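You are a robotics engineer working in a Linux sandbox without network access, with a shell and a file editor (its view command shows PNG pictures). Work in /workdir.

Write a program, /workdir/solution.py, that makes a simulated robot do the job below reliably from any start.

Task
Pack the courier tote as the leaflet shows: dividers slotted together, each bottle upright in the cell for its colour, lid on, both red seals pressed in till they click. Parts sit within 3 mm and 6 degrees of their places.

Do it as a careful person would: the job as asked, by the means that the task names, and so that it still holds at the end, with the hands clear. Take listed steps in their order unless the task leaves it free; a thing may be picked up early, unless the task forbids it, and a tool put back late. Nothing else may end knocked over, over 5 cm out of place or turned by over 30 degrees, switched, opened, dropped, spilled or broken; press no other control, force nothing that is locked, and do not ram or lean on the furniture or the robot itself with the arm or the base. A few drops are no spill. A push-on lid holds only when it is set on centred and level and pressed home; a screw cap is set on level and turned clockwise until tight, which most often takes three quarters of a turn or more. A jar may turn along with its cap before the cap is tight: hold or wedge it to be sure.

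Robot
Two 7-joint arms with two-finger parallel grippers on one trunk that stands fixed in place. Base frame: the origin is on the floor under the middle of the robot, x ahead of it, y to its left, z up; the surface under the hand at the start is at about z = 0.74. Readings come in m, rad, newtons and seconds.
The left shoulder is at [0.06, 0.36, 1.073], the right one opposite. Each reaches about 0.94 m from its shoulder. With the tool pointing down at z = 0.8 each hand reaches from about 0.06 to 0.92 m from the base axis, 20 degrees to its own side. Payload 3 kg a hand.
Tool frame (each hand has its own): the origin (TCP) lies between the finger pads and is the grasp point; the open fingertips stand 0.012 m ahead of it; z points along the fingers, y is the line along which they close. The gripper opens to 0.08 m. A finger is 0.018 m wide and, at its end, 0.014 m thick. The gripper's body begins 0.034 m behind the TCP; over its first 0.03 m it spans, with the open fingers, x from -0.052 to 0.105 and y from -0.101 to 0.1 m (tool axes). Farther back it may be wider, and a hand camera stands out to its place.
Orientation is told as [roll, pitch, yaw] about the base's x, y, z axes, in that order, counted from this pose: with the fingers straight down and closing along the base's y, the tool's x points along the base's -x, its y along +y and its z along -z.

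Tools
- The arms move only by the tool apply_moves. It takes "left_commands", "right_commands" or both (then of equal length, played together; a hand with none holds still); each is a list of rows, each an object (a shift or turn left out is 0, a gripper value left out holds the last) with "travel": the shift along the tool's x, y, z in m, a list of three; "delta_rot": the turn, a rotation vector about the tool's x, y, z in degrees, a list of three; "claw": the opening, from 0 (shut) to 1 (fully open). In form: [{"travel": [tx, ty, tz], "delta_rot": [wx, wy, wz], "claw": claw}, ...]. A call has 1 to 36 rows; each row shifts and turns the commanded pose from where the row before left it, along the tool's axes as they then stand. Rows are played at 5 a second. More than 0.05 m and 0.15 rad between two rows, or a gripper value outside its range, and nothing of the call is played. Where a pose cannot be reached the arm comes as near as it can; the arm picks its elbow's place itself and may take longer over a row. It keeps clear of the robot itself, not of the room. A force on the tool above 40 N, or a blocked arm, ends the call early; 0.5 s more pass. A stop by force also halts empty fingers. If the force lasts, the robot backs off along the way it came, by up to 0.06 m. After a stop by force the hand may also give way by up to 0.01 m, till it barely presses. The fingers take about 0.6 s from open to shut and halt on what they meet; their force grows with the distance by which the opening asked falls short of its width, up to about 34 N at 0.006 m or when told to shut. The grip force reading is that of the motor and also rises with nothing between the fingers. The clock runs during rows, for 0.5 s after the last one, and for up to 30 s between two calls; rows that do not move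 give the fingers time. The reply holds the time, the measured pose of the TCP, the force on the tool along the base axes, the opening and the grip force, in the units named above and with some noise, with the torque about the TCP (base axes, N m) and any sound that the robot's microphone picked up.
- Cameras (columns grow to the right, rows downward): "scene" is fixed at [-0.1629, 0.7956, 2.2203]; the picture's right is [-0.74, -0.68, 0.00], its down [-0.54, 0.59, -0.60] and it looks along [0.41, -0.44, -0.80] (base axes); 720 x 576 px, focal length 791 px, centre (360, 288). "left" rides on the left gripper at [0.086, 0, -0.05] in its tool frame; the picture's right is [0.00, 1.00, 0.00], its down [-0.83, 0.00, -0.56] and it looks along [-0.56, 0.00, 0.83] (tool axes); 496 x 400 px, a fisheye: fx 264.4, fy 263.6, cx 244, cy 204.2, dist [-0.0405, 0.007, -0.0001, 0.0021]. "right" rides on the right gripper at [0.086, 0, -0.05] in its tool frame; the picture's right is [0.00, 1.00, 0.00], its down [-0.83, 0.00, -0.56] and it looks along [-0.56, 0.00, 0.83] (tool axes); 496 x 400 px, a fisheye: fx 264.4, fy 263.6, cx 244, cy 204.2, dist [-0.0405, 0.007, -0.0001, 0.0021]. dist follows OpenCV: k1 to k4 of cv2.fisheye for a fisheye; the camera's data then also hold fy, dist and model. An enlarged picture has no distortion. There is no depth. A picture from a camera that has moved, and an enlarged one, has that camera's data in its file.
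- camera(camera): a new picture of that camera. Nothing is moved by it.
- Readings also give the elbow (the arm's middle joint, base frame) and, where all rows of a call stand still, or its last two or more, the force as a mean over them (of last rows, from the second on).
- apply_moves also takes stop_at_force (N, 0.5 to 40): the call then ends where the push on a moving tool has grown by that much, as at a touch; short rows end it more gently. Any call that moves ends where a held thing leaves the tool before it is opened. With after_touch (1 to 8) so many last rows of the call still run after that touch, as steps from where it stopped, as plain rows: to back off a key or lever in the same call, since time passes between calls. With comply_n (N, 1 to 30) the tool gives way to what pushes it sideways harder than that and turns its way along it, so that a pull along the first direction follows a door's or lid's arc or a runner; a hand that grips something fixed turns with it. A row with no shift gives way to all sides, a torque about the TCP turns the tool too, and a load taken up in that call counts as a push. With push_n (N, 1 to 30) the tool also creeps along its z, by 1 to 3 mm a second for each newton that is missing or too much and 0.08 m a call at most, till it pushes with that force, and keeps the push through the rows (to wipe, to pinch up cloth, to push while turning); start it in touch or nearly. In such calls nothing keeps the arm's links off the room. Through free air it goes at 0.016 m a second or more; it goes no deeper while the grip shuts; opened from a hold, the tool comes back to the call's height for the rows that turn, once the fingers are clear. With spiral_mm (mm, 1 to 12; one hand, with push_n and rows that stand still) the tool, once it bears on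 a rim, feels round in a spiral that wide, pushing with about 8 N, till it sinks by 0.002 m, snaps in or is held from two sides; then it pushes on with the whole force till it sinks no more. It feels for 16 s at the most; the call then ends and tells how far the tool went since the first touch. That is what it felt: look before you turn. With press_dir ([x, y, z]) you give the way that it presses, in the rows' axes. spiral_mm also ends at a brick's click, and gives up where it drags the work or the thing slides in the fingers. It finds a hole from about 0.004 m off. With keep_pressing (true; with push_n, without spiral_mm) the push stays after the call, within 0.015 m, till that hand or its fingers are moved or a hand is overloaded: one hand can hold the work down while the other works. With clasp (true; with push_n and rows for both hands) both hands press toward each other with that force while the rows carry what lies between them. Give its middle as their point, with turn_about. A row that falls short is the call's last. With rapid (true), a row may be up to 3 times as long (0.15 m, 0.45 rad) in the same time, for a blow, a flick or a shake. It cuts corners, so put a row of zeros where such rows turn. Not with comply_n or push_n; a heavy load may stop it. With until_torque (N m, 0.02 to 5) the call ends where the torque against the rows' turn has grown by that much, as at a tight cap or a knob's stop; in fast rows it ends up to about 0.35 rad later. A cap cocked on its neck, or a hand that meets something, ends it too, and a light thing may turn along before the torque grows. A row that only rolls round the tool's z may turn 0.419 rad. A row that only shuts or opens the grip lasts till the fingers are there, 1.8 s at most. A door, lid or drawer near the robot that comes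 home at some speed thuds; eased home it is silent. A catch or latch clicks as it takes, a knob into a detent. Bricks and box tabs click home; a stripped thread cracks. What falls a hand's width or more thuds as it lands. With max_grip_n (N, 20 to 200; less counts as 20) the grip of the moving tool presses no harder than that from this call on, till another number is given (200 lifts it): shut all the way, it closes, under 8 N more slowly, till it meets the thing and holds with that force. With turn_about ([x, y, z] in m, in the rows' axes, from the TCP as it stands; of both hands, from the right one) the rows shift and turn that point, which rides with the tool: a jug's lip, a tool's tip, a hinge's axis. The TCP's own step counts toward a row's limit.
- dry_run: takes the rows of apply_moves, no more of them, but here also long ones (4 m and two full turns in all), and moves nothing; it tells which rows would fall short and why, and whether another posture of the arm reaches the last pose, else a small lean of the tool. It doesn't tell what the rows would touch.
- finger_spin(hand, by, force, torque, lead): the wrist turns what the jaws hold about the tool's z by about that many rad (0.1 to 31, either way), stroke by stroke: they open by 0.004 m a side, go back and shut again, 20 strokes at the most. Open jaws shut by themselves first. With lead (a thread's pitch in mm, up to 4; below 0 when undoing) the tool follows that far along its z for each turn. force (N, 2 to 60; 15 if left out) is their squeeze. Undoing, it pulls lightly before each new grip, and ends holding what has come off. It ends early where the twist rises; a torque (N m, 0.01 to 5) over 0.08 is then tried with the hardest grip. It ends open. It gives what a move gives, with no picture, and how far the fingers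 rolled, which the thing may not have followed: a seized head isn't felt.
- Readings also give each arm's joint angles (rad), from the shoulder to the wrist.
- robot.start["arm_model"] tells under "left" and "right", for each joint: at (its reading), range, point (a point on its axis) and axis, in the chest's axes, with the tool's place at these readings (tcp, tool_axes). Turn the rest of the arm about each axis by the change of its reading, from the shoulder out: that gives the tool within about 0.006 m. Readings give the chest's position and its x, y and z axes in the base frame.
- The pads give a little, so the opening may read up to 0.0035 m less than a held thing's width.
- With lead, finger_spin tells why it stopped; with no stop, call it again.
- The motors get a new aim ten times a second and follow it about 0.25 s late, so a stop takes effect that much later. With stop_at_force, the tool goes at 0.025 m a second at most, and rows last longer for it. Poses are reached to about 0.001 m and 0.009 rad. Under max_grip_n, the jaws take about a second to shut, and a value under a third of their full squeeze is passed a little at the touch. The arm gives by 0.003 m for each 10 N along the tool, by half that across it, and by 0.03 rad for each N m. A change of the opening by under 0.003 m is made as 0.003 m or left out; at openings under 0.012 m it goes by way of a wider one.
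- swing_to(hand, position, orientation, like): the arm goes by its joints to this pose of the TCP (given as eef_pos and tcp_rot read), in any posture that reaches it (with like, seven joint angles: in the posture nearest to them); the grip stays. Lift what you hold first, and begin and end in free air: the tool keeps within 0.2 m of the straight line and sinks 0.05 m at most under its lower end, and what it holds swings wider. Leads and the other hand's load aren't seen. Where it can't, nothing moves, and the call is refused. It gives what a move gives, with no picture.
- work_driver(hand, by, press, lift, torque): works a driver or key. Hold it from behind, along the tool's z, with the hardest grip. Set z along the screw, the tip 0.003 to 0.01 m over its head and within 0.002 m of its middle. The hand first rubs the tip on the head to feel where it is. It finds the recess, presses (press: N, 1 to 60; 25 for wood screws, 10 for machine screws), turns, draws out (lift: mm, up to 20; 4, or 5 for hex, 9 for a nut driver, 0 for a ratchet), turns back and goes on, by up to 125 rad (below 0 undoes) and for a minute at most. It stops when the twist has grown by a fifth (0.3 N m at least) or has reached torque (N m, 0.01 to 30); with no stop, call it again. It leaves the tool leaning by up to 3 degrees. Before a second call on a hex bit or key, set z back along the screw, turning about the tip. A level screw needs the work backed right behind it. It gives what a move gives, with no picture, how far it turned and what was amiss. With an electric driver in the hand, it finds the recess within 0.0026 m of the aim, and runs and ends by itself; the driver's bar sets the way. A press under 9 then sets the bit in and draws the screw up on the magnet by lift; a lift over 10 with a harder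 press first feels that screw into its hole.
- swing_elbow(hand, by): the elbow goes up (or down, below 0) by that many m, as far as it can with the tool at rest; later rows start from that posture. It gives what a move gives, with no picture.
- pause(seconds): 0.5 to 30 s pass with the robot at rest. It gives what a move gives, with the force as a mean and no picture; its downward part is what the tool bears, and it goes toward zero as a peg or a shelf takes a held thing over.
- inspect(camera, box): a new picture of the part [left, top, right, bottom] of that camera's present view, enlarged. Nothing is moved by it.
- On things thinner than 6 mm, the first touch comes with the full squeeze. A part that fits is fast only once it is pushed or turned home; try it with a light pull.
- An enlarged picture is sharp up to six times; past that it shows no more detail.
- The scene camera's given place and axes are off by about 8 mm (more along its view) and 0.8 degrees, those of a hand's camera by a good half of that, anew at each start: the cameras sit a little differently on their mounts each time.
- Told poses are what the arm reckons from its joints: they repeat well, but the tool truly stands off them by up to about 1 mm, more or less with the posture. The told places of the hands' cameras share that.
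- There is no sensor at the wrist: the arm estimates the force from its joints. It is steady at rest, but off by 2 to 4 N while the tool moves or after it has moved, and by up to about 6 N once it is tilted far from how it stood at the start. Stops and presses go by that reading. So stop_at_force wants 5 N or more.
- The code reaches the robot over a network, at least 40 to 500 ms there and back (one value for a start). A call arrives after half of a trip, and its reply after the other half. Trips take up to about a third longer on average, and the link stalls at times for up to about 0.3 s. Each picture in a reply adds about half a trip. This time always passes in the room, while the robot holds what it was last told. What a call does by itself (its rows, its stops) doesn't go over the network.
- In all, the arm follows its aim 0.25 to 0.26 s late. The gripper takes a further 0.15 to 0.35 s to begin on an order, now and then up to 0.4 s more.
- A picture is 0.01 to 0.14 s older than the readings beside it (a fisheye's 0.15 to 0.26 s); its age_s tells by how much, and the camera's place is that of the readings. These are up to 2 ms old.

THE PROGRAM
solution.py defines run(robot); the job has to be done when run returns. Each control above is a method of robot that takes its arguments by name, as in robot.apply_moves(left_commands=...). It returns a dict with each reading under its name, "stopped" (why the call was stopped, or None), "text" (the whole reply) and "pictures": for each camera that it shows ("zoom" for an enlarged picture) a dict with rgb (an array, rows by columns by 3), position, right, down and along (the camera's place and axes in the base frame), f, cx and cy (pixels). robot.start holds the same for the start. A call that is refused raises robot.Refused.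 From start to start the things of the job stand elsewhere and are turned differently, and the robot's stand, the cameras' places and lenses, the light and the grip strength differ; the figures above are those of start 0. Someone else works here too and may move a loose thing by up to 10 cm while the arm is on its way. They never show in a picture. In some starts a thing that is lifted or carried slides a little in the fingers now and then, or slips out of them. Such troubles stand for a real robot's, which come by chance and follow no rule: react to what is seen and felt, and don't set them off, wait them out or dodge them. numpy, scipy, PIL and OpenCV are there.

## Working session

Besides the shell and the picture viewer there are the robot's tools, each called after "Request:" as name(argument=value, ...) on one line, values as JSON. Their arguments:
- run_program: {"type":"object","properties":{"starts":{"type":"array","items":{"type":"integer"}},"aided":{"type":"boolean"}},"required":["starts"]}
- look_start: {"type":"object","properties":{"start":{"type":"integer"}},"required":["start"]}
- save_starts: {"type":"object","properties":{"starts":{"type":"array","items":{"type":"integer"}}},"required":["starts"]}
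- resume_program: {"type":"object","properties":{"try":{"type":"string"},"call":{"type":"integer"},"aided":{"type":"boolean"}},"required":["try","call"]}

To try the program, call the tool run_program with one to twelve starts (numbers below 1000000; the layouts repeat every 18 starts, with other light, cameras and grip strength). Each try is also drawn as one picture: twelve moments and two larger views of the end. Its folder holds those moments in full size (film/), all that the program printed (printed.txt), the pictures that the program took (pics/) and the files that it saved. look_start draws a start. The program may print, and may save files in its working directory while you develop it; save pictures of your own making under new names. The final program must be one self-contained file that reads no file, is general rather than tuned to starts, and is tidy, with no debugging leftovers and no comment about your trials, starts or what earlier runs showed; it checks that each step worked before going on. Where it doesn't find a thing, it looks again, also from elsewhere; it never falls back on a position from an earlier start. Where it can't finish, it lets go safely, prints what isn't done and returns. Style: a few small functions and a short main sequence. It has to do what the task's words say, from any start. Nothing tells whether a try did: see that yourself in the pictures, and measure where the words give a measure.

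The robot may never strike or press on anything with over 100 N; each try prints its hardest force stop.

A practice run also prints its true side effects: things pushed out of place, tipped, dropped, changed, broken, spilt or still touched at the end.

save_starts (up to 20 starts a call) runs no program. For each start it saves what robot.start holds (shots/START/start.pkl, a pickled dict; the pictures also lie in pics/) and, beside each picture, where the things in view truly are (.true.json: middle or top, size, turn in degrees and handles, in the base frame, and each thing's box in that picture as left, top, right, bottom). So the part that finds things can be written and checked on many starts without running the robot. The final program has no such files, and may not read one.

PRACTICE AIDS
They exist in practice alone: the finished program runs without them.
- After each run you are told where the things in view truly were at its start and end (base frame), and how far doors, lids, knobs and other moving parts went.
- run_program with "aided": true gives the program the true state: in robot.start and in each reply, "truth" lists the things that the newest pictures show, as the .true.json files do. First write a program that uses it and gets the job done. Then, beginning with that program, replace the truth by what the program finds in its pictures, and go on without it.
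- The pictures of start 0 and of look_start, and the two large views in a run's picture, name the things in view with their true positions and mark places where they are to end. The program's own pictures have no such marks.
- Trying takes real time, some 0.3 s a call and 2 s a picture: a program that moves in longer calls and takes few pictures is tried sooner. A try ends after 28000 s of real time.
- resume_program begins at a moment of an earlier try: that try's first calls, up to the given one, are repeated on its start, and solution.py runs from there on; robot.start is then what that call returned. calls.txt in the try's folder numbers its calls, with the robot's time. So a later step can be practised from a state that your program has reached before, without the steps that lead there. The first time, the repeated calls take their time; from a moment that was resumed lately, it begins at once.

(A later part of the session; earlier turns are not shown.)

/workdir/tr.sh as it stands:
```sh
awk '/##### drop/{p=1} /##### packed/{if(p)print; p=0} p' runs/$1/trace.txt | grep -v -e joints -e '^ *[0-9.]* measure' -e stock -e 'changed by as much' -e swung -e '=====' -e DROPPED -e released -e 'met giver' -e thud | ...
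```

```bash
cd /workdir; for s in 13 7; do echo "=========== $s"; sh tr.sh 036_start$s 175 | head -17; done; echo; grep -B7 -A3 -e '40 N' -e 'above' runs/036_start11/trace.txt | grep -v joints | cut -c1-220 | head -30
```

```text
=========== 13
 103.0 ##### drop long row 1 8
 171.0 sight #44 [665, 145, 780] 0.06 score 0.045 [646.3, 205, 940.6] yaw -177.1 tilt 87.4 z [853.7, 1027.5] TRUE long [651, 272, 833] yaw -94.0 tilt 30 z [0.759, 0.907]
 207.0 sight #48 [665, 145, 780] 0.13 score 0.072 [767.5, 293.2, 782.4] yaw 0.8 tilt 88.7 z [741.6, 823.2] TRUE long [651, 272, 833] yaw -94.0 tilt 30 z [0.759, 0.907]
 247.0 sight #52 [670, 102, 804] 0.06 score 0.041 [621.8, -36.5, 875.1] yaw 41.7 tilt 96.3 z [775.9, 974.2] TRUE long [651, 272, 833] yaw -94.0 tilt 30 z [0.759, 0.907]
 279.4 sight #56 [670, 102, 804] 0.13 score 0.065 [584.3, 12.7, 842.1] yaw 115.8 tilt 101.8 z [741.5, 942.8] TRUE long [651, 272, 833] yaw -94.0 tilt 30 z [0.759, 0.907]
 320.5 sight #60 [638, 357, 775] 0.06 score 0.063 [684.1, 332.9, 936.1] yaw -58.0 tilt 93.0 z [837.7, 1034.6] TRUE long [651, 272, 833] yaw -94.0 tilt 30 z [0.759, 0.907]
 354.2 sight #64 [638, 357, 775] 0.13 score 0.064 [607.4, 295.4, 741.9] yaw -5.3 tilt 92.4 z [738.7, 745.2] TRUE long [651, 272, 833] yaw -94.0 tilt 30 z [0.759, 0.907]
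 395.6 sight #68 [654, 230, 790] 0.06 score 0.107 [650.6, 272.8, 833.5] yaw -94.4 tilt 30.3 z [758.7, 908.3] TRUE long [651, 272, 833] yaw -94.0 tilt 30 z [0.759, 0.907]
 430.0 sight #72 [651, 273, 833] 0.06 score 0.108 [650.2, 270.9, 830.2] yaw -94.5 tilt 36.0 z [749, 911.4] TRUE long [651, 272, 833] yaw -94.0 tilt 30 z [0.759, 0.907]
 462.4 sight #76 [654, 230, 790] 0.13 score 0.077 [751.1, 348.6, 834.6] yaw -6.2 tilt 84.0 z [786.9, 882.3] TRUE long [651, 272, 833] yaw -94.0 tilt 30 z [0.759, 0.907]
 462.4 NOTE the long is not to be seen
 547.6 sight #96 [665, 145, 780] 0.06 score 0.024 [647.7, 204.2, 913.6] yaw 99.9 tilt 87.0 z [815.2, 1012.1] TRUE long [651, 272, 833] yaw -94.0 tilt 30 z [0.759, 0.907]
 582.3 sight #100 [665, 145, 780] 0.13 score 0.064 [766.6, 290.3, 783.8] yaw 0.7 tilt 87.3 z [742, 825.6] TRUE long [651, 272, 833] yaw -94.0 tilt 30 z [0.759, 0.907]
 624.8 sight #104 [670, 102, 804] 0.06 score 0.035 [703.7, 9.2, 906.9] yaw -176.2 tilt 94.8 z [823.1, 990.6] TRUE long [651, 272, 833] yaw -94.0 tilt 30 z [0.759, 0.907]
 657.6 sight #108 [670, 102, 804] 0.13 score 0.071 [722.2, -15.7, 877.7] yaw -178.6 tilt 90.8 z [820.3, 935.1] TRUE long [651, 272, 833] yaw -94.0 tilt 30 z [0.759, 0.907]
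 702.7 sight #112 [638, 357, 775] 0.06 score 0.053 [691.6, 343.6, 838.8] yaw 15.8 tilt 87.3 z [741.9, 935.7] TRUE long [651, 272, 833] yaw -94.0 tilt 30 z [0.759, 0.907]
 738.6 sight #116 [638, 357, 775] 0.13 score 0.058 [639.1, 473, 843.6] yaw 115.3 tilt 100.1 z [743.1, 944.1] TRUE long [651, 272, 833] yaw -94.0 tilt 30 z [0.759, 0.907]
=========== 7
 258.8 ##### drop short row 7 14
 371.0 sight #66 [621, 71, 780] 0.06 score 0.102 [566.9, 133.6, 783.7] yaw 171.8 tilt 5.2 z [752.7, 814.7] TRUE short [522, 150, 770] yaw 159.0 tilt 180 z [0.74, 0.8]
 404.3 sight #70 [567, 134, 784] 0.06 score 0.209 [522.6, 150.6, 770.4] yaw -21.2 tilt 179.5 z [740.1, 800.6] TRUE short [522, 150, 770] yaw 159.0 tilt 180 z [0.74, 0.8]
 438.4 sight #74 [523, 151, 770] 0.06 score 0.202 [522.8, 150.5, 770.5] yaw 158.6 tilt 179.7 z [740.3, 800.7] TRUE short [522, 150, 770] yaw 159.0 tilt 180 z [0.74, 0.8]
 438.4 plan right short score 3.89 [486.4, 164.7, 792.3] y158.4 p60.3 r-0.3 -> [792.1, -351.2, 824.6] y31.3 p-26.9 r28.3
 469.7 gripped #75 [486.1, 164.8, 791.9] y158.3 p60.0 r-0.2 w 2.4 expect [522.7, 150.4, 770.5] top 800.7 TRUE short [522, 150, 770] yaw 158.0 tilt 180 z [0.74, 0.8]
 473.4 NOTE row 1 steps farther than a row can; nothing moved
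 480.8 brought #78 [486.2, 164, 842.9] y158.6 p60.1 r-0.1 w 2.4 expect [522.9, 149.7, 821.6] top 851.9 TRUE short [522, 150, 821] yaw 159.0 tilt 180 z [0.791, 0.851]
 486.8 lowered off [-0.3, -0, 0.2] [-0.97, -0.11, -0.69] F [-0.8, 0.6, 0.5]
 596.0 sight #105 [523, 151, 771] 0.06 score 0.228 [522.7, 151.2, 770.5] yaw -21.8 tilt 179.5 z [740.1, 800.9] TRUE short [522, 151, 770] yaw 158.0 tilt 180 z [0.74, 0.8]
 596.0 plan right short score 3.90 [486.3, 165.7, 792.2] y157.7 p60.4 r-0.5 -> [779.5, -346, 824.6] y103.7 p-26.9 r-28.3
 634.4 gripped #106 [485.9, 165.5, 791.9] y157.4 p60.6 r-0.9 w 2.4 expect [522.6, 151, 770.5] top 800.9 TRUE short [522, 151, 770] yaw 158.0 tilt 180 z [0.74, 0.8]
 643.5 brought #107 [778.6, -346.6, 874.8] y103.6 p-26.7 r-28.4 w 2.4 expect [795.4, -325, 839.2] top 882.4 TRUE short [795, -324, 840] yaw -179.0 tilt 90 z [0.797, 0.884]
 651.0 lowered off [-0.1, -0, -5.9] [0.14, 0.09, 0.24] F [0.4, -1, -1.1]
 679.1 sight #111 [796, -324, 789] 0.06 score 0.271 [762.8, -323.4, 741] yaw 1.7 tilt 89.4 z [738.7, 743.4] TRUE short [762, -324, 741] yaw -178.0 tilt 90 z [0.74, 0.743]
 715.2 sight #115 [763, -323, 741] 0.06 score 0.242 [763.5, -323.6, 742] yaw -178.1 tilt 90.1 z [739.9, 744.1] TRUE short [762, -324, 741] yaw -178.0 tilt 90 z [0.74, 0.743]
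 715.2 plan right short score 3.41 [788.5, -322.7, 753] y181.9 p0.0 r0.0 -> [788.5, -322.7, 753] y181.9 p0.0 r0.0

 487.5 sight #86 [520.0, 96.0, 741.0] 0.06 score 0.238 [519.9, 96.2, 742.0] yaw -55.4 tilt 90.3 z [738.6, 745.5] TRUE long divider [521.0, 95.0, 741.0] yaw -56.0 tilt 90 z [0.74, 0.743]
 487.5 plan left long divider score 3.05 [533.7, 76.2, 754.9] y-55.4 p-15.0 r0.0 -> [556.0, 419.8, 760.9] y-90.0 p-15.0 r0.0
 507.6   call 262 apply_moves stopped: stopped in row 3 (left hand): the force on the tool passed its limit at 40 N (the readings are from after the  []
 507.6 NOTE the hand met something on its way to the long divider
```

```bash
cd /workdir; ls; wc -l src/*.py; cat mk.sh; cat mkfinal.py
```

```text
__pycache__
a.txt
b.txt
cells.py
dv.py
g1.py
g2.py
g3.py
geo.py
hg.py
lib0.py
mk.sh
mkfinal.py
mkres.py
mksv.py
mont.py
movers.py
notes.py
off.py
pics
runs
scan.py
sheet.py
shots
show.py
solution.py
src
start0
t1.py
t10.py
t11.py
t12.py
t13.py
t14.py
t15.py
t16.py
t17.py
t18.py
t19.py
t2.py
t20.py
t21.py
t22.py
t23.py
t24.py
t25.py
t26.py
t27.py
t28.py
t29.py
t3.py
t30.py
t31.py
t32.py
t33.py
t34.py
t35.py
t36.py
t37.py
t38.py
t39.py
t4.py
t40.py
t41.py
t42.py
t43.py
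t44.py
t45.py
t46.py
t47.py
t48.py
t49.py
t5.py
t50.py
t51.py
t52.py
t53.py
t54.py
t6.py
t7.py
t8.py
t9.py
t_detect.py
tr.sh
tstock.py
v
x_bottle.py
x_corner.py
x_drop.py
x_drop2.py
x_flat.py
x_seal.py
  162 src/a_model.py
  397 src/b_vision.py
  214 src/c_arm.py
  366 src/d_bench.py
   60 src/dev.py
  676 src/e_steps.py
   17 src/p_survey.py
 1892 total
cd /workdir; cat src/a_model.py src/b_vision.py src/c_arm.py src/d_bench.py src/e_steps.py src/dev.py > solution.py; python3 -m py_compile solution.py
import ast,re,sys,builtins
parts=[open('/workdir/src/'+f).read().strip('\n') for f in('a_model.py','b_vision.py','c_arm.py','d_bench.py','e_steps.py')]
s='\n\n\n'.join(parts)+'\n'
s=re.sub(r'^ *note\(.*\n','',s,flags=re.M)
open('/workdir/solution.py','w').write(s)
t=ast.parse(s)
used={n.id for n in ast.walk(t) if isinstance(n,ast.Name) and isinstance(n.ctx,ast.Load)}|{n.attr for n in ast.walk(t) if isinstance(n,ast.Attribute) and isinstance(n.ctx,ast.Load)}
defd={n.name for n in ast.walk(t) if isinstance(n,(ast.FunctionDef,ast.ClassDef))}|{n.id for n in ast.walk(t) if isinstance(n,ast.Name) and isinstance(n.ctx,ast.Store)}|{a.asname or a.name for n in ast.walk(t) if isinstance(n,(ast.Import,ast.ImportFrom)) for a in n.names}|{n.attr for n in ast.walk(t) if isinstance(n,ast.Attribute) and isinstance(n.ctx,ast.Store)}
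args={n.arg for n in ast.walk(t) if isinstance(n,ast.arg)}|{n.name for n in ast.walk(t) if isinstance(n,ast.ExceptHandler)}
print('unused',sorted(defd-used)); print('undefined',sorted({n.id for n in ast.walk(t) if isinstance(n,ast.Name)}-defd-args-set(dir(builtins))))
for f in ast.walk(t):
    if isinstance(f,ast.FunctionDef):
        u={n.id for n in ast.walk(f) if isinstance(n,ast.Name) and isinstance(n.ctx,ast.Load)}
        d={a.arg for a in f.args.args}|{n.id for n in ast.walk(f) if isinstance(n,ast.Name) and isinstance(n.ctx,ast.Store)}
        if d-u-{'_','self'}: print(f.name,d-u-{'_','self'})
        if f.end_lineno-f.lineno>24: print('long',f.name,f.end_lineno-f.lineno+1)
print(len(s.split('\n')),'lines; long:',[k+1 for k,l in enumerate(s.split('\n')) if len(l)>120])
```

```bash
cd /workdir; cat src/c_arm.py
```

```text
# ------------------------------------------------------------------ the arms

class Trouble(Exception):
    """A step did not go as planned."""


@dataclass
class Pose:
    """Where a TCP is. At yaw 0 the camera is on the robot's side; a positive pitch raises it."""
    at: np.ndarray
    yaw: float = 0.0
    pitch: float = 0.0
    roll: float = 0.0

    @staticmethod
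    def of(tool):
        roll, pitch, yaw = Rotation.from_matrix((tool @ DOWN)[:3, :3]).as_euler("xyz", degrees=True)
        return Pose(tool[:3, 3].copy(), yaw, pitch, roll)

    def tool(self):
        return frame(self.at, self.yaw, self.pitch, self.roll) @ DOWN

    def up(self, by):
        return Pose(self.at + np.array([0, 0, by]), self.yaw, self.pitch, self.roll)

    def back(self, by):
        return replace(self, at=self.at - by * self.tool()[:3, 2])

    def at_least(self, height):
        return self.up(max(0.0, height - self.at[2]))

    def numbers(self):
        return np.r_[self.at, self.yaw, self.pitch, self.roll]


def rows_through(poses, step, turn=8.0):
    """Rows that lead along straight lines from the first pose through the others."""
    rows, last = [], poses[0].tool()
    for a, b in zip(poses, poses[1:]):
        change = b.numbers() - a.numbers()
        count = np.ceil(max(np.linalg.norm(change[:3]) / step, np.linalg.norm(change[3:]) / turn))
        for share in np.arange(1, count + 1) / max(count, 1):
            numbers = a.numbers() + share * change
            tool = Pose(numbers[:3], *numbers[3:]).tool()
            delta, last = np.linalg.inv(last) @ tool, tool
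            rows.append({"travel": delta[:3, 3].tolist(),
                         "delta_rot": Rotation.from_matrix(delta[:3, :3]).as_rotvec(degrees=True).tolist()})
    return rows


class Arm:
    CAMERA = mm(86, 0, -50)
    UPPER_ARM, FOREARM, STRETCH, YAW_RANGE = 0.327, 0.393, (0.22, 0.714), 148

    def __init__(self, robot, name):
        self.robot, self.name, self.reading = robot, name, robot.start
        self.side = 1 if name == "left" else -1
        self.shoulder = np.add(robot.start["arm_model"][name]["point"][0], robot.start["chest position"])
        self.mount, self.wood, self.cruise = np.zeros(6), None, CRUISE
        self.other, self.parked, self.still = None, False, True

    def read(self, what):
        return self.reading[f"{self.name}_{what}"]

    def opening(self):
        return self.read("gripper_width")

    def pose(self):
        roll, pitch, yaw = np.degrees(self.read("tcp_rot"))
        return self.unwound(Pose(np.array(self.read("eef_pos")), yaw, pitch, roll))

    def tool(self):
        return self.pose().tool()

    def wrist(self, pose):
        """The wrist's centre at that pose, the two ends of its housing and a point of the forearm."""
        along = pose.tool()[:3, 2]
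        flange = pose.at - 0.207 * along
        inward = np.cross(along, np.cross(self.shoulder - flange, along))
        inward /= np.linalg.norm(inward)
        centre, across = flange + 0.088 * inward, 0.075 * np.cross(along, inward)
        return np.array([centre, centre + across, centre - across, centre + 0.12 * (self.shoulder - centre)])

    def stretch(self, pose):
        return np.linalg.norm(self.wrist(pose)[0] - self.shoulder)

    def bend(self, pose):
        """The sine of the angle by which the hand is bent down from the forearm's line, with the elbow up."""
        span = self.wrist(pose)[0] - self.shoulder
        length = np.linalg.norm(span)
        corner = (length ** 2 + self.FOREARM ** 2 - self.UPPER_ARM ** 2) / (2 * length * self.FOREARM)
        slope = np.degrees(np.arccos(min(corner, 1.0)) - np.arcsin(span[2] / length)) + 12
        return -pose.tool()[:3, 2] @ frame(yaw=heading(span), pitch=slope)[:3, 2]

    def middle_yaw(self, at):
        """The yaw at which the last joint is half way between its stops."""
        return heading(at - self.shoulder) - 45 * self.side

    def unwound(self, pose):
        middle = self.middle_yaw(pose.at)
        return Pose(pose.at, middle + wrap(pose.yaw - middle), pose.pitch, pose.roll)

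    def reaches(self, pose):
        return (self.STRETCH[0] < self.stretch(pose) < self.STRETCH[1] and self.bend(pose) > -0.4
                and abs(pose.yaw - self.middle_yaw(pose.at)) < self.YAW_RANGE
                and np.linalg.norm((self.wrist(pose)[0] - self.other.shoulder)[:2]) > 0.25)

    def strain(self, pose):
        """Grows as the pose nears the bounds of what the arm can do."""
        stretch, twist = self.stretch(pose), abs(pose.yaw - self.middle_yaw(pose.at))
        return (max(0.0, stretch - 0.66, 0.36 - stretch) / 0.05 + max(0.0, twist - 60) / 200
                + max(0.0, 0.15 - self.bend(pose)) * 1.5)

    def wound_up(self):
        return (np.abs(self.read("joint angles")[0:5:2]) > (1.9, 1.9, 2.3)).any()

    def route(self, start, goal):
        return [start.at_least(self.cruise), goal.at_least(self.cruise), goal]

    def can_follow(self, poses):
        self.other.park()
        rows = rows_through([self.pose()] + poses, 0.4, 40)
        try:
            text = self.robot.dry_run(**{f"{self.name}_commands": rows or [{}]})["text"]
        except self.robot.Refused:
            return False
        return "would fall short" not in text

    def play(self, rows, **options):
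        """Plays the rows; tells whether something stopped them."""
        self.parked = self.still = False
        for first in range(0, len(rows), 36):
            self.reading = self.robot.apply_moves(**{f"{self.name}_commands": rows[first:first + 36]},
                                                  **options)
            if "left the tool" in (self.reading["stopped"] or ""):
                raise Trouble("the part slipped out of the fingers")
            if self.reading["stopped"]:
                return True
        return False

    def move(self, *poses, step=45 * MM, opening=None, **options):
        """Moves through the poses; tells whether something stopped it."""
        rows = rows_through([self.pose(), *poses], step) + [{}]
        if opening is not None:
            rows[0] = dict(rows[0], claw=min(1.0, opening / 0.08))
        return self.play(rows, **options)

    def feel(self, goal, force=7.0, step=5 * MM):
        """Moves toward the goal until it touches something; tells whether it did."""
        touched = self.move(goal, step=step, stop_at_force=force)
        if "out of reach" in self.reading["text"] and np.linalg.norm(self.pose().at - goal.at) > 2 * MM:
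            raise Trouble(f"the {self.name} arm fell short")
        return touched

    def swing(self, goal):
        """Goes to the goal by the joints, into a posture like the one that the arm began in."""
        self.parked = self.still = False
        self.reading = self.robot.swing_to(hand=self.name, position=goal.at.tolist(),
                                           orientation=np.radians([goal.roll, goal.pitch, wrap(goal.yaw)]).tolist(),
                                           like=self.robot.start[f"{self.name}_joint angles"])
        note('swung', self.name, self.read("joint angles"))

    def misses(self, goal):
        return np.linalg.norm(self.pose().at - goal.at) > 0.02

    def travel(self, goal):
        """Goes to the goal over everything that stands on the table; starts afresh if it falls short."""
        self.other.park()
        stopped = self.move(*self.route(self.pose(), goal))
        note('joints', self.name, np.round(self.read("joint angles"), 1).tolist())
        if not stopped and self.misses(goal):
            self.park()
            self.swing(goal.at_least(TABLE + 0.27))
            stopped = self.move(goal)
        if stopped or self.misses(goal):
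            raise Trouble(f"the {self.name} arm did not get to its place")

    def park(self):
        aside = Pose(np.array([0.40, 0.6 * self.side, TABLE + 0.3]))
        if not self.parked and not self.move(*self.route(self.pose(), aside)) and self.wound_up():
            self.swing(aside)
        self.parked = True

    def grip(self, opening):
        self.play([{"claw": min(1.0, opening / 0.08)}])

    def look(self, points=None, margin=15 * MM):
        """A picture of everything, or an enlarged one of those points."""
        if not self.still:
            self.reading, self.still = self.robot.pause(seconds=0.6), True
        if points is None:
            return View(self.robot.camera(camera=self.name)["pictures"][self.name], self)
        local = apply(np.linalg.inv(self.tool() @ frame(self.CAMERA, 90) @ frame(roll=-34.2)), points)
        radius = np.hypot(local[:, 0], local[:, 1]) + 1e-9
        lens = self.robot.start["pictures"][self.name]
        pixels = local[:, :2] * (0.98 * lens["f"] * np.arctan2(radius, local[:, 2]) / radius)[:, None]
        pad = lens["f"] * margin / np.linalg.norm(local, axis=1).min()
        size = np.array(lens["rgb"].shape[1::-1])
        low = np.clip(pixels.min(0) + [lens["cx"], lens["cy"]] - pad, 0, size - 40)
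        high = np.clip(pixels.max(0) + [lens["cx"], lens["cy"]] + pad, low + 40, size)
        reply = self.robot.inspect(camera=self.name, box=[*map(float, low), *map(float, high)])
        return View(reply["pictures"]["zoom"], self)

    def viewpoint(self, target, yaw, height, pitch=0.0, off_axis=10):
        """A pose from which the camera, that high over the target, sees it so many degrees above its axis."""
        leans = sorted(range(-40, 41, 5), key=lambda lean: abs(lean - pitch))
        for way, lean in product(yaw + np.array([0, 30, -30, 60, -60, 90, -90]), leans):
            ahead = height * np.tan(np.radians(34 - off_axis - lean))
            camera = apply(frame(target, way), [-ahead, 0, height])
            pose = self.unwound(Pose(camera - apply(frame(yaw=way, pitch=lean) @ DOWN, self.CAMERA), way, lean))
            if self.reaches(pose) and 0.26 < self.stretch(pose) < 0.69 and self.bend(pose) > 0.1:
                return pose
        return None
```

```bash
cd /workdir; cat src/e_steps.py | sed -n 1,340p
```

```text
# ------------------------------------------------------------------ picking and placing

def measure(thing, views, sure=SURE):
    """Finds the thing again in close views; returns the motion from where it was thought to be."""
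    again = fit(replace(thing, spread=ON_TABLE), views, 8 * MM)
    note('measure', thing, again)
    if (min(match_edges(view, again, 3 * MM)[1] for view in views) < sure
            or np.linalg.norm(again.middle - thing.middle) > 0.03):
        raise Trouble(f"the {thing.shape.name} is not where it was")
    change = again.pose @ np.linalg.inv(thing.pose)
    thing.pose = again.pose
    return change


def examine(arm, thing, like):
    """A close view of the whole thing, with the hand held much like that."""
    corners = thing.corners()
    top = np.r_[thing.middle[:2], thing.top]
    height = max(0.15 + 0.3 * np.ptp(corners, axis=0).max(), arm.cruise - 0.02 - top[2])
    pose = arm.viewpoint(top, like.yaw, height, like.pitch)
    if pose is None:
        raise Trouble(f"the {arm.name} camera can't get close enough")
    if arm.wound_up():
        arm.park()
    arm.travel(pose)
    return arm.look(corners)


def choose(bench, things, holds, goals, enough=12 * MM, obstacles=None):
    """The best plan for any of those things that its arm can follow."""
    options = [plan for thing in things for plan in plans(bench, thing, holds, goals, enough, obstacles)]
    for plan in sorted(options, key=lambda plan: -plan.score)[:8]:
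        start, goal = plan.pose(plan.start), plan.pose(plan.goal)
        note('plan', plan, start, goal)
        if plan.arm.can_follow(plan.arm.route(plan.arm.pose(), start) + plan.arm.route(start, goal)):
            bench.plan = plan
            return plan
    return None


def arrange(bench, things, holds, goals, enough=12 * MM, lifts=None):
    """A plan for one of the things; if there is no fair one, one of them is first set down at a better place."""
    if not things:
        raise Trouble("the part is not to be seen")
    plan = choose(bench, [thing for thing in things if thing.spread is not ASKEW], holds, goals, enough)
    for thing in things:
        if plan is None or plan.score < 0.5:
            places = (frame(at, yaw) @ thing.shape.rest for at in bench.free_places()[:12]
                      for yaw in range(0, 360 if thing.shape.symmetry else 1, 45))
            good = islice((place for place in places if any(
                plan.score > 2.5 for plan in plans(bench, replace(thing, pose=place), holds, goals, enough))), 12)
            aside = choose(bench, [thing], lifts or holds, [pose for place in good for pose in standing(thing, place)])
            if aside:
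                pick(bench, aside)
                set_down(bench, aside)
                plan = choose(bench, [thing], holds, goals, enough)
    if plan is None and lifts and not pull_tote(bench, things[0]) and things[0].shape.symmetry:
        shove(bench, things[0])
    if plan is None:
        raise Trouble(f"no hand can bring the {things[0].shape.name} to its place")
    return plan


def pull_tote(bench, thing):
    """Draws the tote away from a thing that lies close by it; tells whether there was any use in that."""
    ground = apply(bench.tote.pose, mm(*product(np.linspace(-101, 101, 21), np.linspace(-51, 51, 11), [0])))
    shifts = [apply(frame(yaw=yaw), mm(length, 0, 0)) for length in range(40, 130, 20) for yaw in range(0, 360, 10)]
    free = [shift for shift in shifts if all(bench.room_at(ground + share * shift, bench.tote).min() > 0.01 * share
                                             for share in (0.25, 0.5, 0.75, 1))]
    shift = max(free, key=lambda shift: min(gaps(thing, ground + shift).min(), 0.07), default=np.zeros(3))
    if bench.in_tote(thing) or gaps(thing, ground).min() > min(0.05, gaps(thing, ground + shift).min() - 0.02):
        return False
    at, opening = (mm(0, 0, RIM + 17), 26 * MM) if bench.packed(LID) else (mm(0, 49.75, RIM - 1), 14 * MM)
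    arm, _ = bench.arm_over(bench.tote.at + mm(0, 0, RIM))
    pose = min((arm.unwound(Pose(apply(side, at), heading(side[:3, 0]))) for side in alike(bench.tote.pose, 180)),
               key=arm.strain)
    arm.travel(pose.up(0.06))
    arm.grip(opening)
    if not arm.feel(pose):
        arm.grip(0)
        arm.feel(replace(arm.pose(), at=pose.at + shift), force=20)
        note('pulled', shift, arm.pose().at - pose.at, arm.opening(), arm.read('wrist_force'))
        arm.grip(opening)
    return True


def shove(bench, thing):
    """Pushes a lying thing with the shut fingers toward where there is more room to take hold of it."""
    middle, radius = np.r_[thing.middle[:2], TABLE], thing.shape.rest[2, 3]
    ways = [apply(frame(yaw=yaw), [1, 0, 0]) for yaw in range(0, 360, 15)]
    rooms = [bench.room_at(middle + np.outer([0.05, 0.1], way), thing) for way in ways]
    for way, room in sorted(zip(ways, rooms), key=lambda pair: -pair[1].sum()):
        line = middle - np.outer(np.arange(0, 0.1, 2 * MM), way)
        behind = np.linalg.inv(thing.pose) @ frame(line[np.argmax(gaps(thing, line) > 0.02)], heading(way))
        holds = [Hold(behind @ pinching(radius / MM / 2, yaw, pitch), 0, 0, 0, abs(pitch) / 30)
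                 for yaw in range(0, 360, 30) for pitch in (-25, -12, 0, 12, 25, 40)]
        plan = room.min() > radius and choose(bench, [thing], holds, [frame(0.1 * way) @ thing.pose])
        if plan:
            sweep(plan)
            return


def sweep(plan):
    """Leads the shut fingers from the plan's start to its goal."""
    plan.arm.travel(plan.pose(plan.start).up(0.12))
    plan.arm.grip(0)
    if not plan.arm.feel(plan.pose(plan.start)):
        plan.arm.feel(plan.pose(plan.goal))
    note('shoved', plan.arm.pose().at - plan.pose(plan.goal).at, plan.arm.read('wrist_force'))


def grasp(bench, plan, guide=None):
    """Takes hold of the planned thing, which may be found by a guide that it stands in."""
    arm, hold, thing = plan.arm, plan.hold, plan.thing
    sure = 0.3 if thing.spread is ASKEW else SURE       # what lies askew is partly hidden by what it leans on
    views = [examine(arm, guide or thing, plan.pose(plan.start))]
    plan.start = measure(guide or thing, views, sure) @ plan.start
    arm.move(plan.pose(plan.start).up(0.07), opening=hold.width + hold.spare)
    approach(plan, 28)
    if not guide:
        plan.start = measure(thing, views + [arm.look(thing.corners())], sure) @ plan.start
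    plan.guide = guide
    close_on(bench, plan)


def approach(plan, *heights):
    for height in heights:
        if plan.arm.feel(plan.pose(plan.start).up(height * MM), step=(10 if height > 20 else 5) * MM):
            raise Trouble(f"the hand met something on its way to the {plan.thing.shape.name}")


def close_on(bench, plan):
    arm, hold, thing = plan.arm, plan.hold, plan.thing
    approach(plan, 8, 0)
    arm.grip(0)
    if not plan.holds():
        arm.grip(hold.width + hold.spare)
        raise Trouble(f"the fingers missed the {thing.shape.name}")
    off = np.linalg.inv(plan.start @ hold.tool) @ arm.tool()    # the pads centre the thing along their y
    plan.hold = replace(hold, tool=hold.tool @ frame(off[:3, 3] * [1, 0, 1], pitch=np.degrees(off[0, 2])))
    bench.loose.remove(thing)
    bench.held = plan
    note('gripped', plan)


def take_up(plan):
    arm = plan.arm
    if arm.feel(arm.pose().up(18 * MM), force=15) or arm.move(arm.pose().at_least(arm.cruise)):
        raise Trouble(f"the {plan.thing.shape.name} is caught")


def pick(bench, plan, guide=None):
    grasp(bench, plan, guide)
    take_up(plan)


def bring(plan, height, into=None):
    """Carries what is held over its place, and looks again at what it is to go into."""
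    arm = plan.arm
    arm.travel(plan.pose(plan.goal).up(height))
    if into:
        view = arm.look(into.corners())
        view.hide(arm.tool() @ np.linalg.inv(plan.hold.tool), plan.thing.shape.pieces)
        plan.goal = measure(into, [view]) @ plan.goal
    note('brought', plan)


def lower(plan, stages):
    """Goes down in stages (mm over the goal), setting the hand right at each; returns how high it ended."""
    arm, goal = plan.arm, plan.pose(plan.goal)
    for height in stages:
        if not plan.holds():
            raise Trouble("the part slipped out of the fingers")
        if arm.feel(goal.up(height * MM), step=(5 if height > 2 else 1.5) * MM):
            break
    note('lowered', arm, goal)
    return arm.pose().at[2] - goal.at[2]


def let_go(bench, plan):
    arm = plan.arm
    arm.grip(plan.hold.width + plan.hold.slack)
    plan.thing.pose, plan.thing.spread, bench.held = plan.goal, ON_TABLE, None
    bench.loose.append(plan.thing)
    if arm.feel(arm.pose().up(22 * MM)):
        raise Trouble("the hand caught on something")


def set_down(bench, plan, into=None):
    bring(plan, 0.125 if into else 0.05, into)
    lower(plan, (25, 4, -1))
    let_go(bench, plan)


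def put_back(bench):
    """Returns what a hand still holds to where it was taken from."""
    plan = bench.held
    if plan and plan.holds():
        plan.goal = plan.start
        set_down(bench, plan, plan.guide)
    bench.held = None


def put_aside(bench):
    """Sets what a hand still holds on a free part of the table."""
    for at in bench.free_places()[:1] if bench.held else ():
        bench.held.start[:2, 3], bench.held.guide = at[:2], None
        put_back(bench)


def touch(bench, top, over=5 * MM):
    """Sets the shut fingers lightly on a point; returns the arm, and how much higher they came to rest."""
    arm, goal = bench.arm_over(top + mm(0, 0, 12))
    arm.travel(goal.up(over + 0.04))
    arm.grip(0)
    if not arm.feel(goal.up(over)):
        arm.feel(goal.up(-5 * MM), 8, 1.5 * MM)
    note('pressed', arm, goal)
    return arm, arm.pose().at[2] - goal.at[2]


def push(arm, force):
    """Presses on with that force; tells whether something clicked."""
    arm.play([{}] * 4, push_n=force)
    note('pushed', force, arm.pose().at, arm.read('wrist_force'))
    return any(sound in arm.reading["text"] for sound in ("snap", "click"))


# ------------------------------------------------------------------ bringing back a fallen divider

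def sight(bench, shape, at, reach):
    """Looks at a place from several sides; returns the divider that most likely lies within reach of it."""
    arm, _ = bench.arm_over(at)
    square, clues = at + max(1.1 * shape.half, 0.8 * reach) * np.array(list(product((-1, 1), (-1, 1), [0]))), []
    for turn, pitch in ((100, 0), (35, 25), (-35, -10), (-100, 0)):
        height = max(0.16 + reach, arm.cruise + 0.03 - at[2])
        pose = arm.viewpoint(at, arm.middle_yaw(at) + turn * arm.side, height, pitch)
        if pose:
            arm.travel(pose)
            clues.append(Evidence(arm.look(square), bench.others()))
    if not clues:
        raise Trouble(f"the {shape.name} is out of reach")
    divider = likeliest(shape, clues, at, reach)
    note('sight', divider, at, reach)
    return divider


def find_divider(bench, shape, places):
    """Searches around each place, and follows up what may be the divider until it is in the middle of close views."""
    for at, reach in product(places, (0.06, 0.13)):
        for _ in range(3):
            divider = sight(bench, shape, at, reach)
            centred = reach < 0.1 and np.linalg.norm(divider.middle - at) < 0.025
            if centred and divider.seen > 0.13:
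                return settled(divider)
            if centred or divider.seen < 0.09:
                break
            at, reach = divider.middle, 0.06
    raise Trouble(f"the {shape.name} is not to be seen")


def settled(divider):
    """Sets a divider found nearly flat on the table, rack or tote, or nearly upright low down, exactly so."""
    middle, top = divider.middle, apply(divider.pose, mm(0, 0, DIVIDER_HEIGHT))
    level = min(TABLE + mm(0, RACK_HEIGHT, RIM) + 1.5 * MM, key=lambda z: abs(z - middle[2]))
    if np.abs(divider.corners()[:, 2] - level).max() < 8.5 * MM:
        flat = frame([*middle[:2], level], divider.yaw, roll=90 * np.sign(divider.pose[2, 1]))
        return Thing(divider.shape, flat @ CENTRED)
    if divider.pose[2, 2] > 0.995 and divider.at[2] < TABLE + 0.02:
        return Thing(divider.shape, frame([*top[:2], TABLE + 3 * MM], divider.yaw))
    return divider


def seize(bench, plan):
    """Picks a thing up from where it is known to be, with no further look."""
    plan.arm.travel(plan.pose(plan.start).up(0.07))
    plan.arm.grip(plan.hold.width + plan.hold.spare)
    approach(plan, 28)
    close_on(bench, plan)
    take_up(plan)


def hand_over(bench, plan, tool):
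    """Lets the other hand take the held divider in mid-air, from the side away from the camera; returns its plan."""
    giver, taker = plan.arm, plan.arm.other
    held = plan.hold.tool
    tool = max(alike(frame(), 180) @ tool, key=lambda tool: held[:3, 0] @ tool[:3, 2] + held[:3, 2] @ tool[:3, 0])
    giver.travel(giver.unwound(Pose(np.array([0.5, 0.04 * giver.side, TABLE + 0.31]), -90 * giver.side, -45)))
    relay = replace(plan, arm=taker, hold=replace(DIVIDER_HOLDS[0], tool=tool))
    goal = relay.pose(giver.tool() @ np.linalg.inv(held))
    if not (taker.move(goal.back(0.08), opening=relay.hold.width + relay.hold.spare)
            or taker.feel(goal.back(8 * MM)) or taker.feel(goal)):
        taker.grip(0)
    note('met', plan, relay, goal)
    kept, freed = (relay, plan) if relay.holds() else (plan, relay)
    freed.arm.grip(freed.hold.width + freed.hold.slack)
    bench.held = bench.plan = kept
    freed.arm.move(freed.arm.pose().back(0.08))
    if kept is plan:
        raise Trouble("the hands missed each other")
    relay.start = Pose(bench.free_places()[0], -45 * taker.side).tool() @ np.linalg.inv(relay.hold.tool)
    relay.start[2, 3] += TABLE - replace(plan.thing, pose=relay.start).corners()[:, 2].min()
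    note('released', relay)
    return relay


def lay_flat(bench, divider):
    """Lays the divider on a free part of the table, or lets it topple there; tells whether a hand could."""
    spots = [at for at in bench.free_places() if bench.room_at(at[None]) > divider.shape.half + 0.02][:4]
    doubt = 5 * (divider.spread is ASKEW)
    obstacles = [(top + doubt * MM, sides) for other in bench.others(divider) for top, sides in columns(other)]
    edges = edge_holds(divider, 1 - doubt, list(product((0, 180), (-15, 0, 20, 35))))
    for holds, turns in ((edges, product([0], (90, -90))), (face_holds(divider), product(range(0, 360, 90), (25, -25)))):
        rests = [Thing(divider.shape, frame(roll=roll) @ frame(pitch=pitch) @ CENTRED) for pitch, roll in turns]
        goals = [frame(at + (0, 0, 6 * MM - rest.corners()[:, 2].min()), yaw) @ rest.pose
                 for at in spots for yaw in range(0, 360, 45) for rest in rests]
        plan = choose(bench, [divider], holds, goals, obstacles=obstacles)
        if plan:
            seize(bench, plan)
            bring(plan, 0.05)
            lower(plan, (25, 6, 2, -6))
            let_go(bench, plan)
            return True
    return False


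def clear_around(bench, divider):
    """Sets the bottles that stand close by the divider farther off; tells whether there were any."""
    cleared = False
    for bottle in bench.of(*BOTTLES.values()):
        far = [at for at in bench.free_places() if gaps(divider, at[None])[0] > 0.15][:6]
        plan = gaps(divider, bottle.at[None])[0] < 0.105 and choose(
            bench, [bottle], BOTTLE_HOLDS, [pose for at in far for pose in alike(frame(at), 30)], 4 * MM)
        if plan:
            pick(bench, plan)
            set_down(bench, plan)
            cleared = True
    return cleared
```

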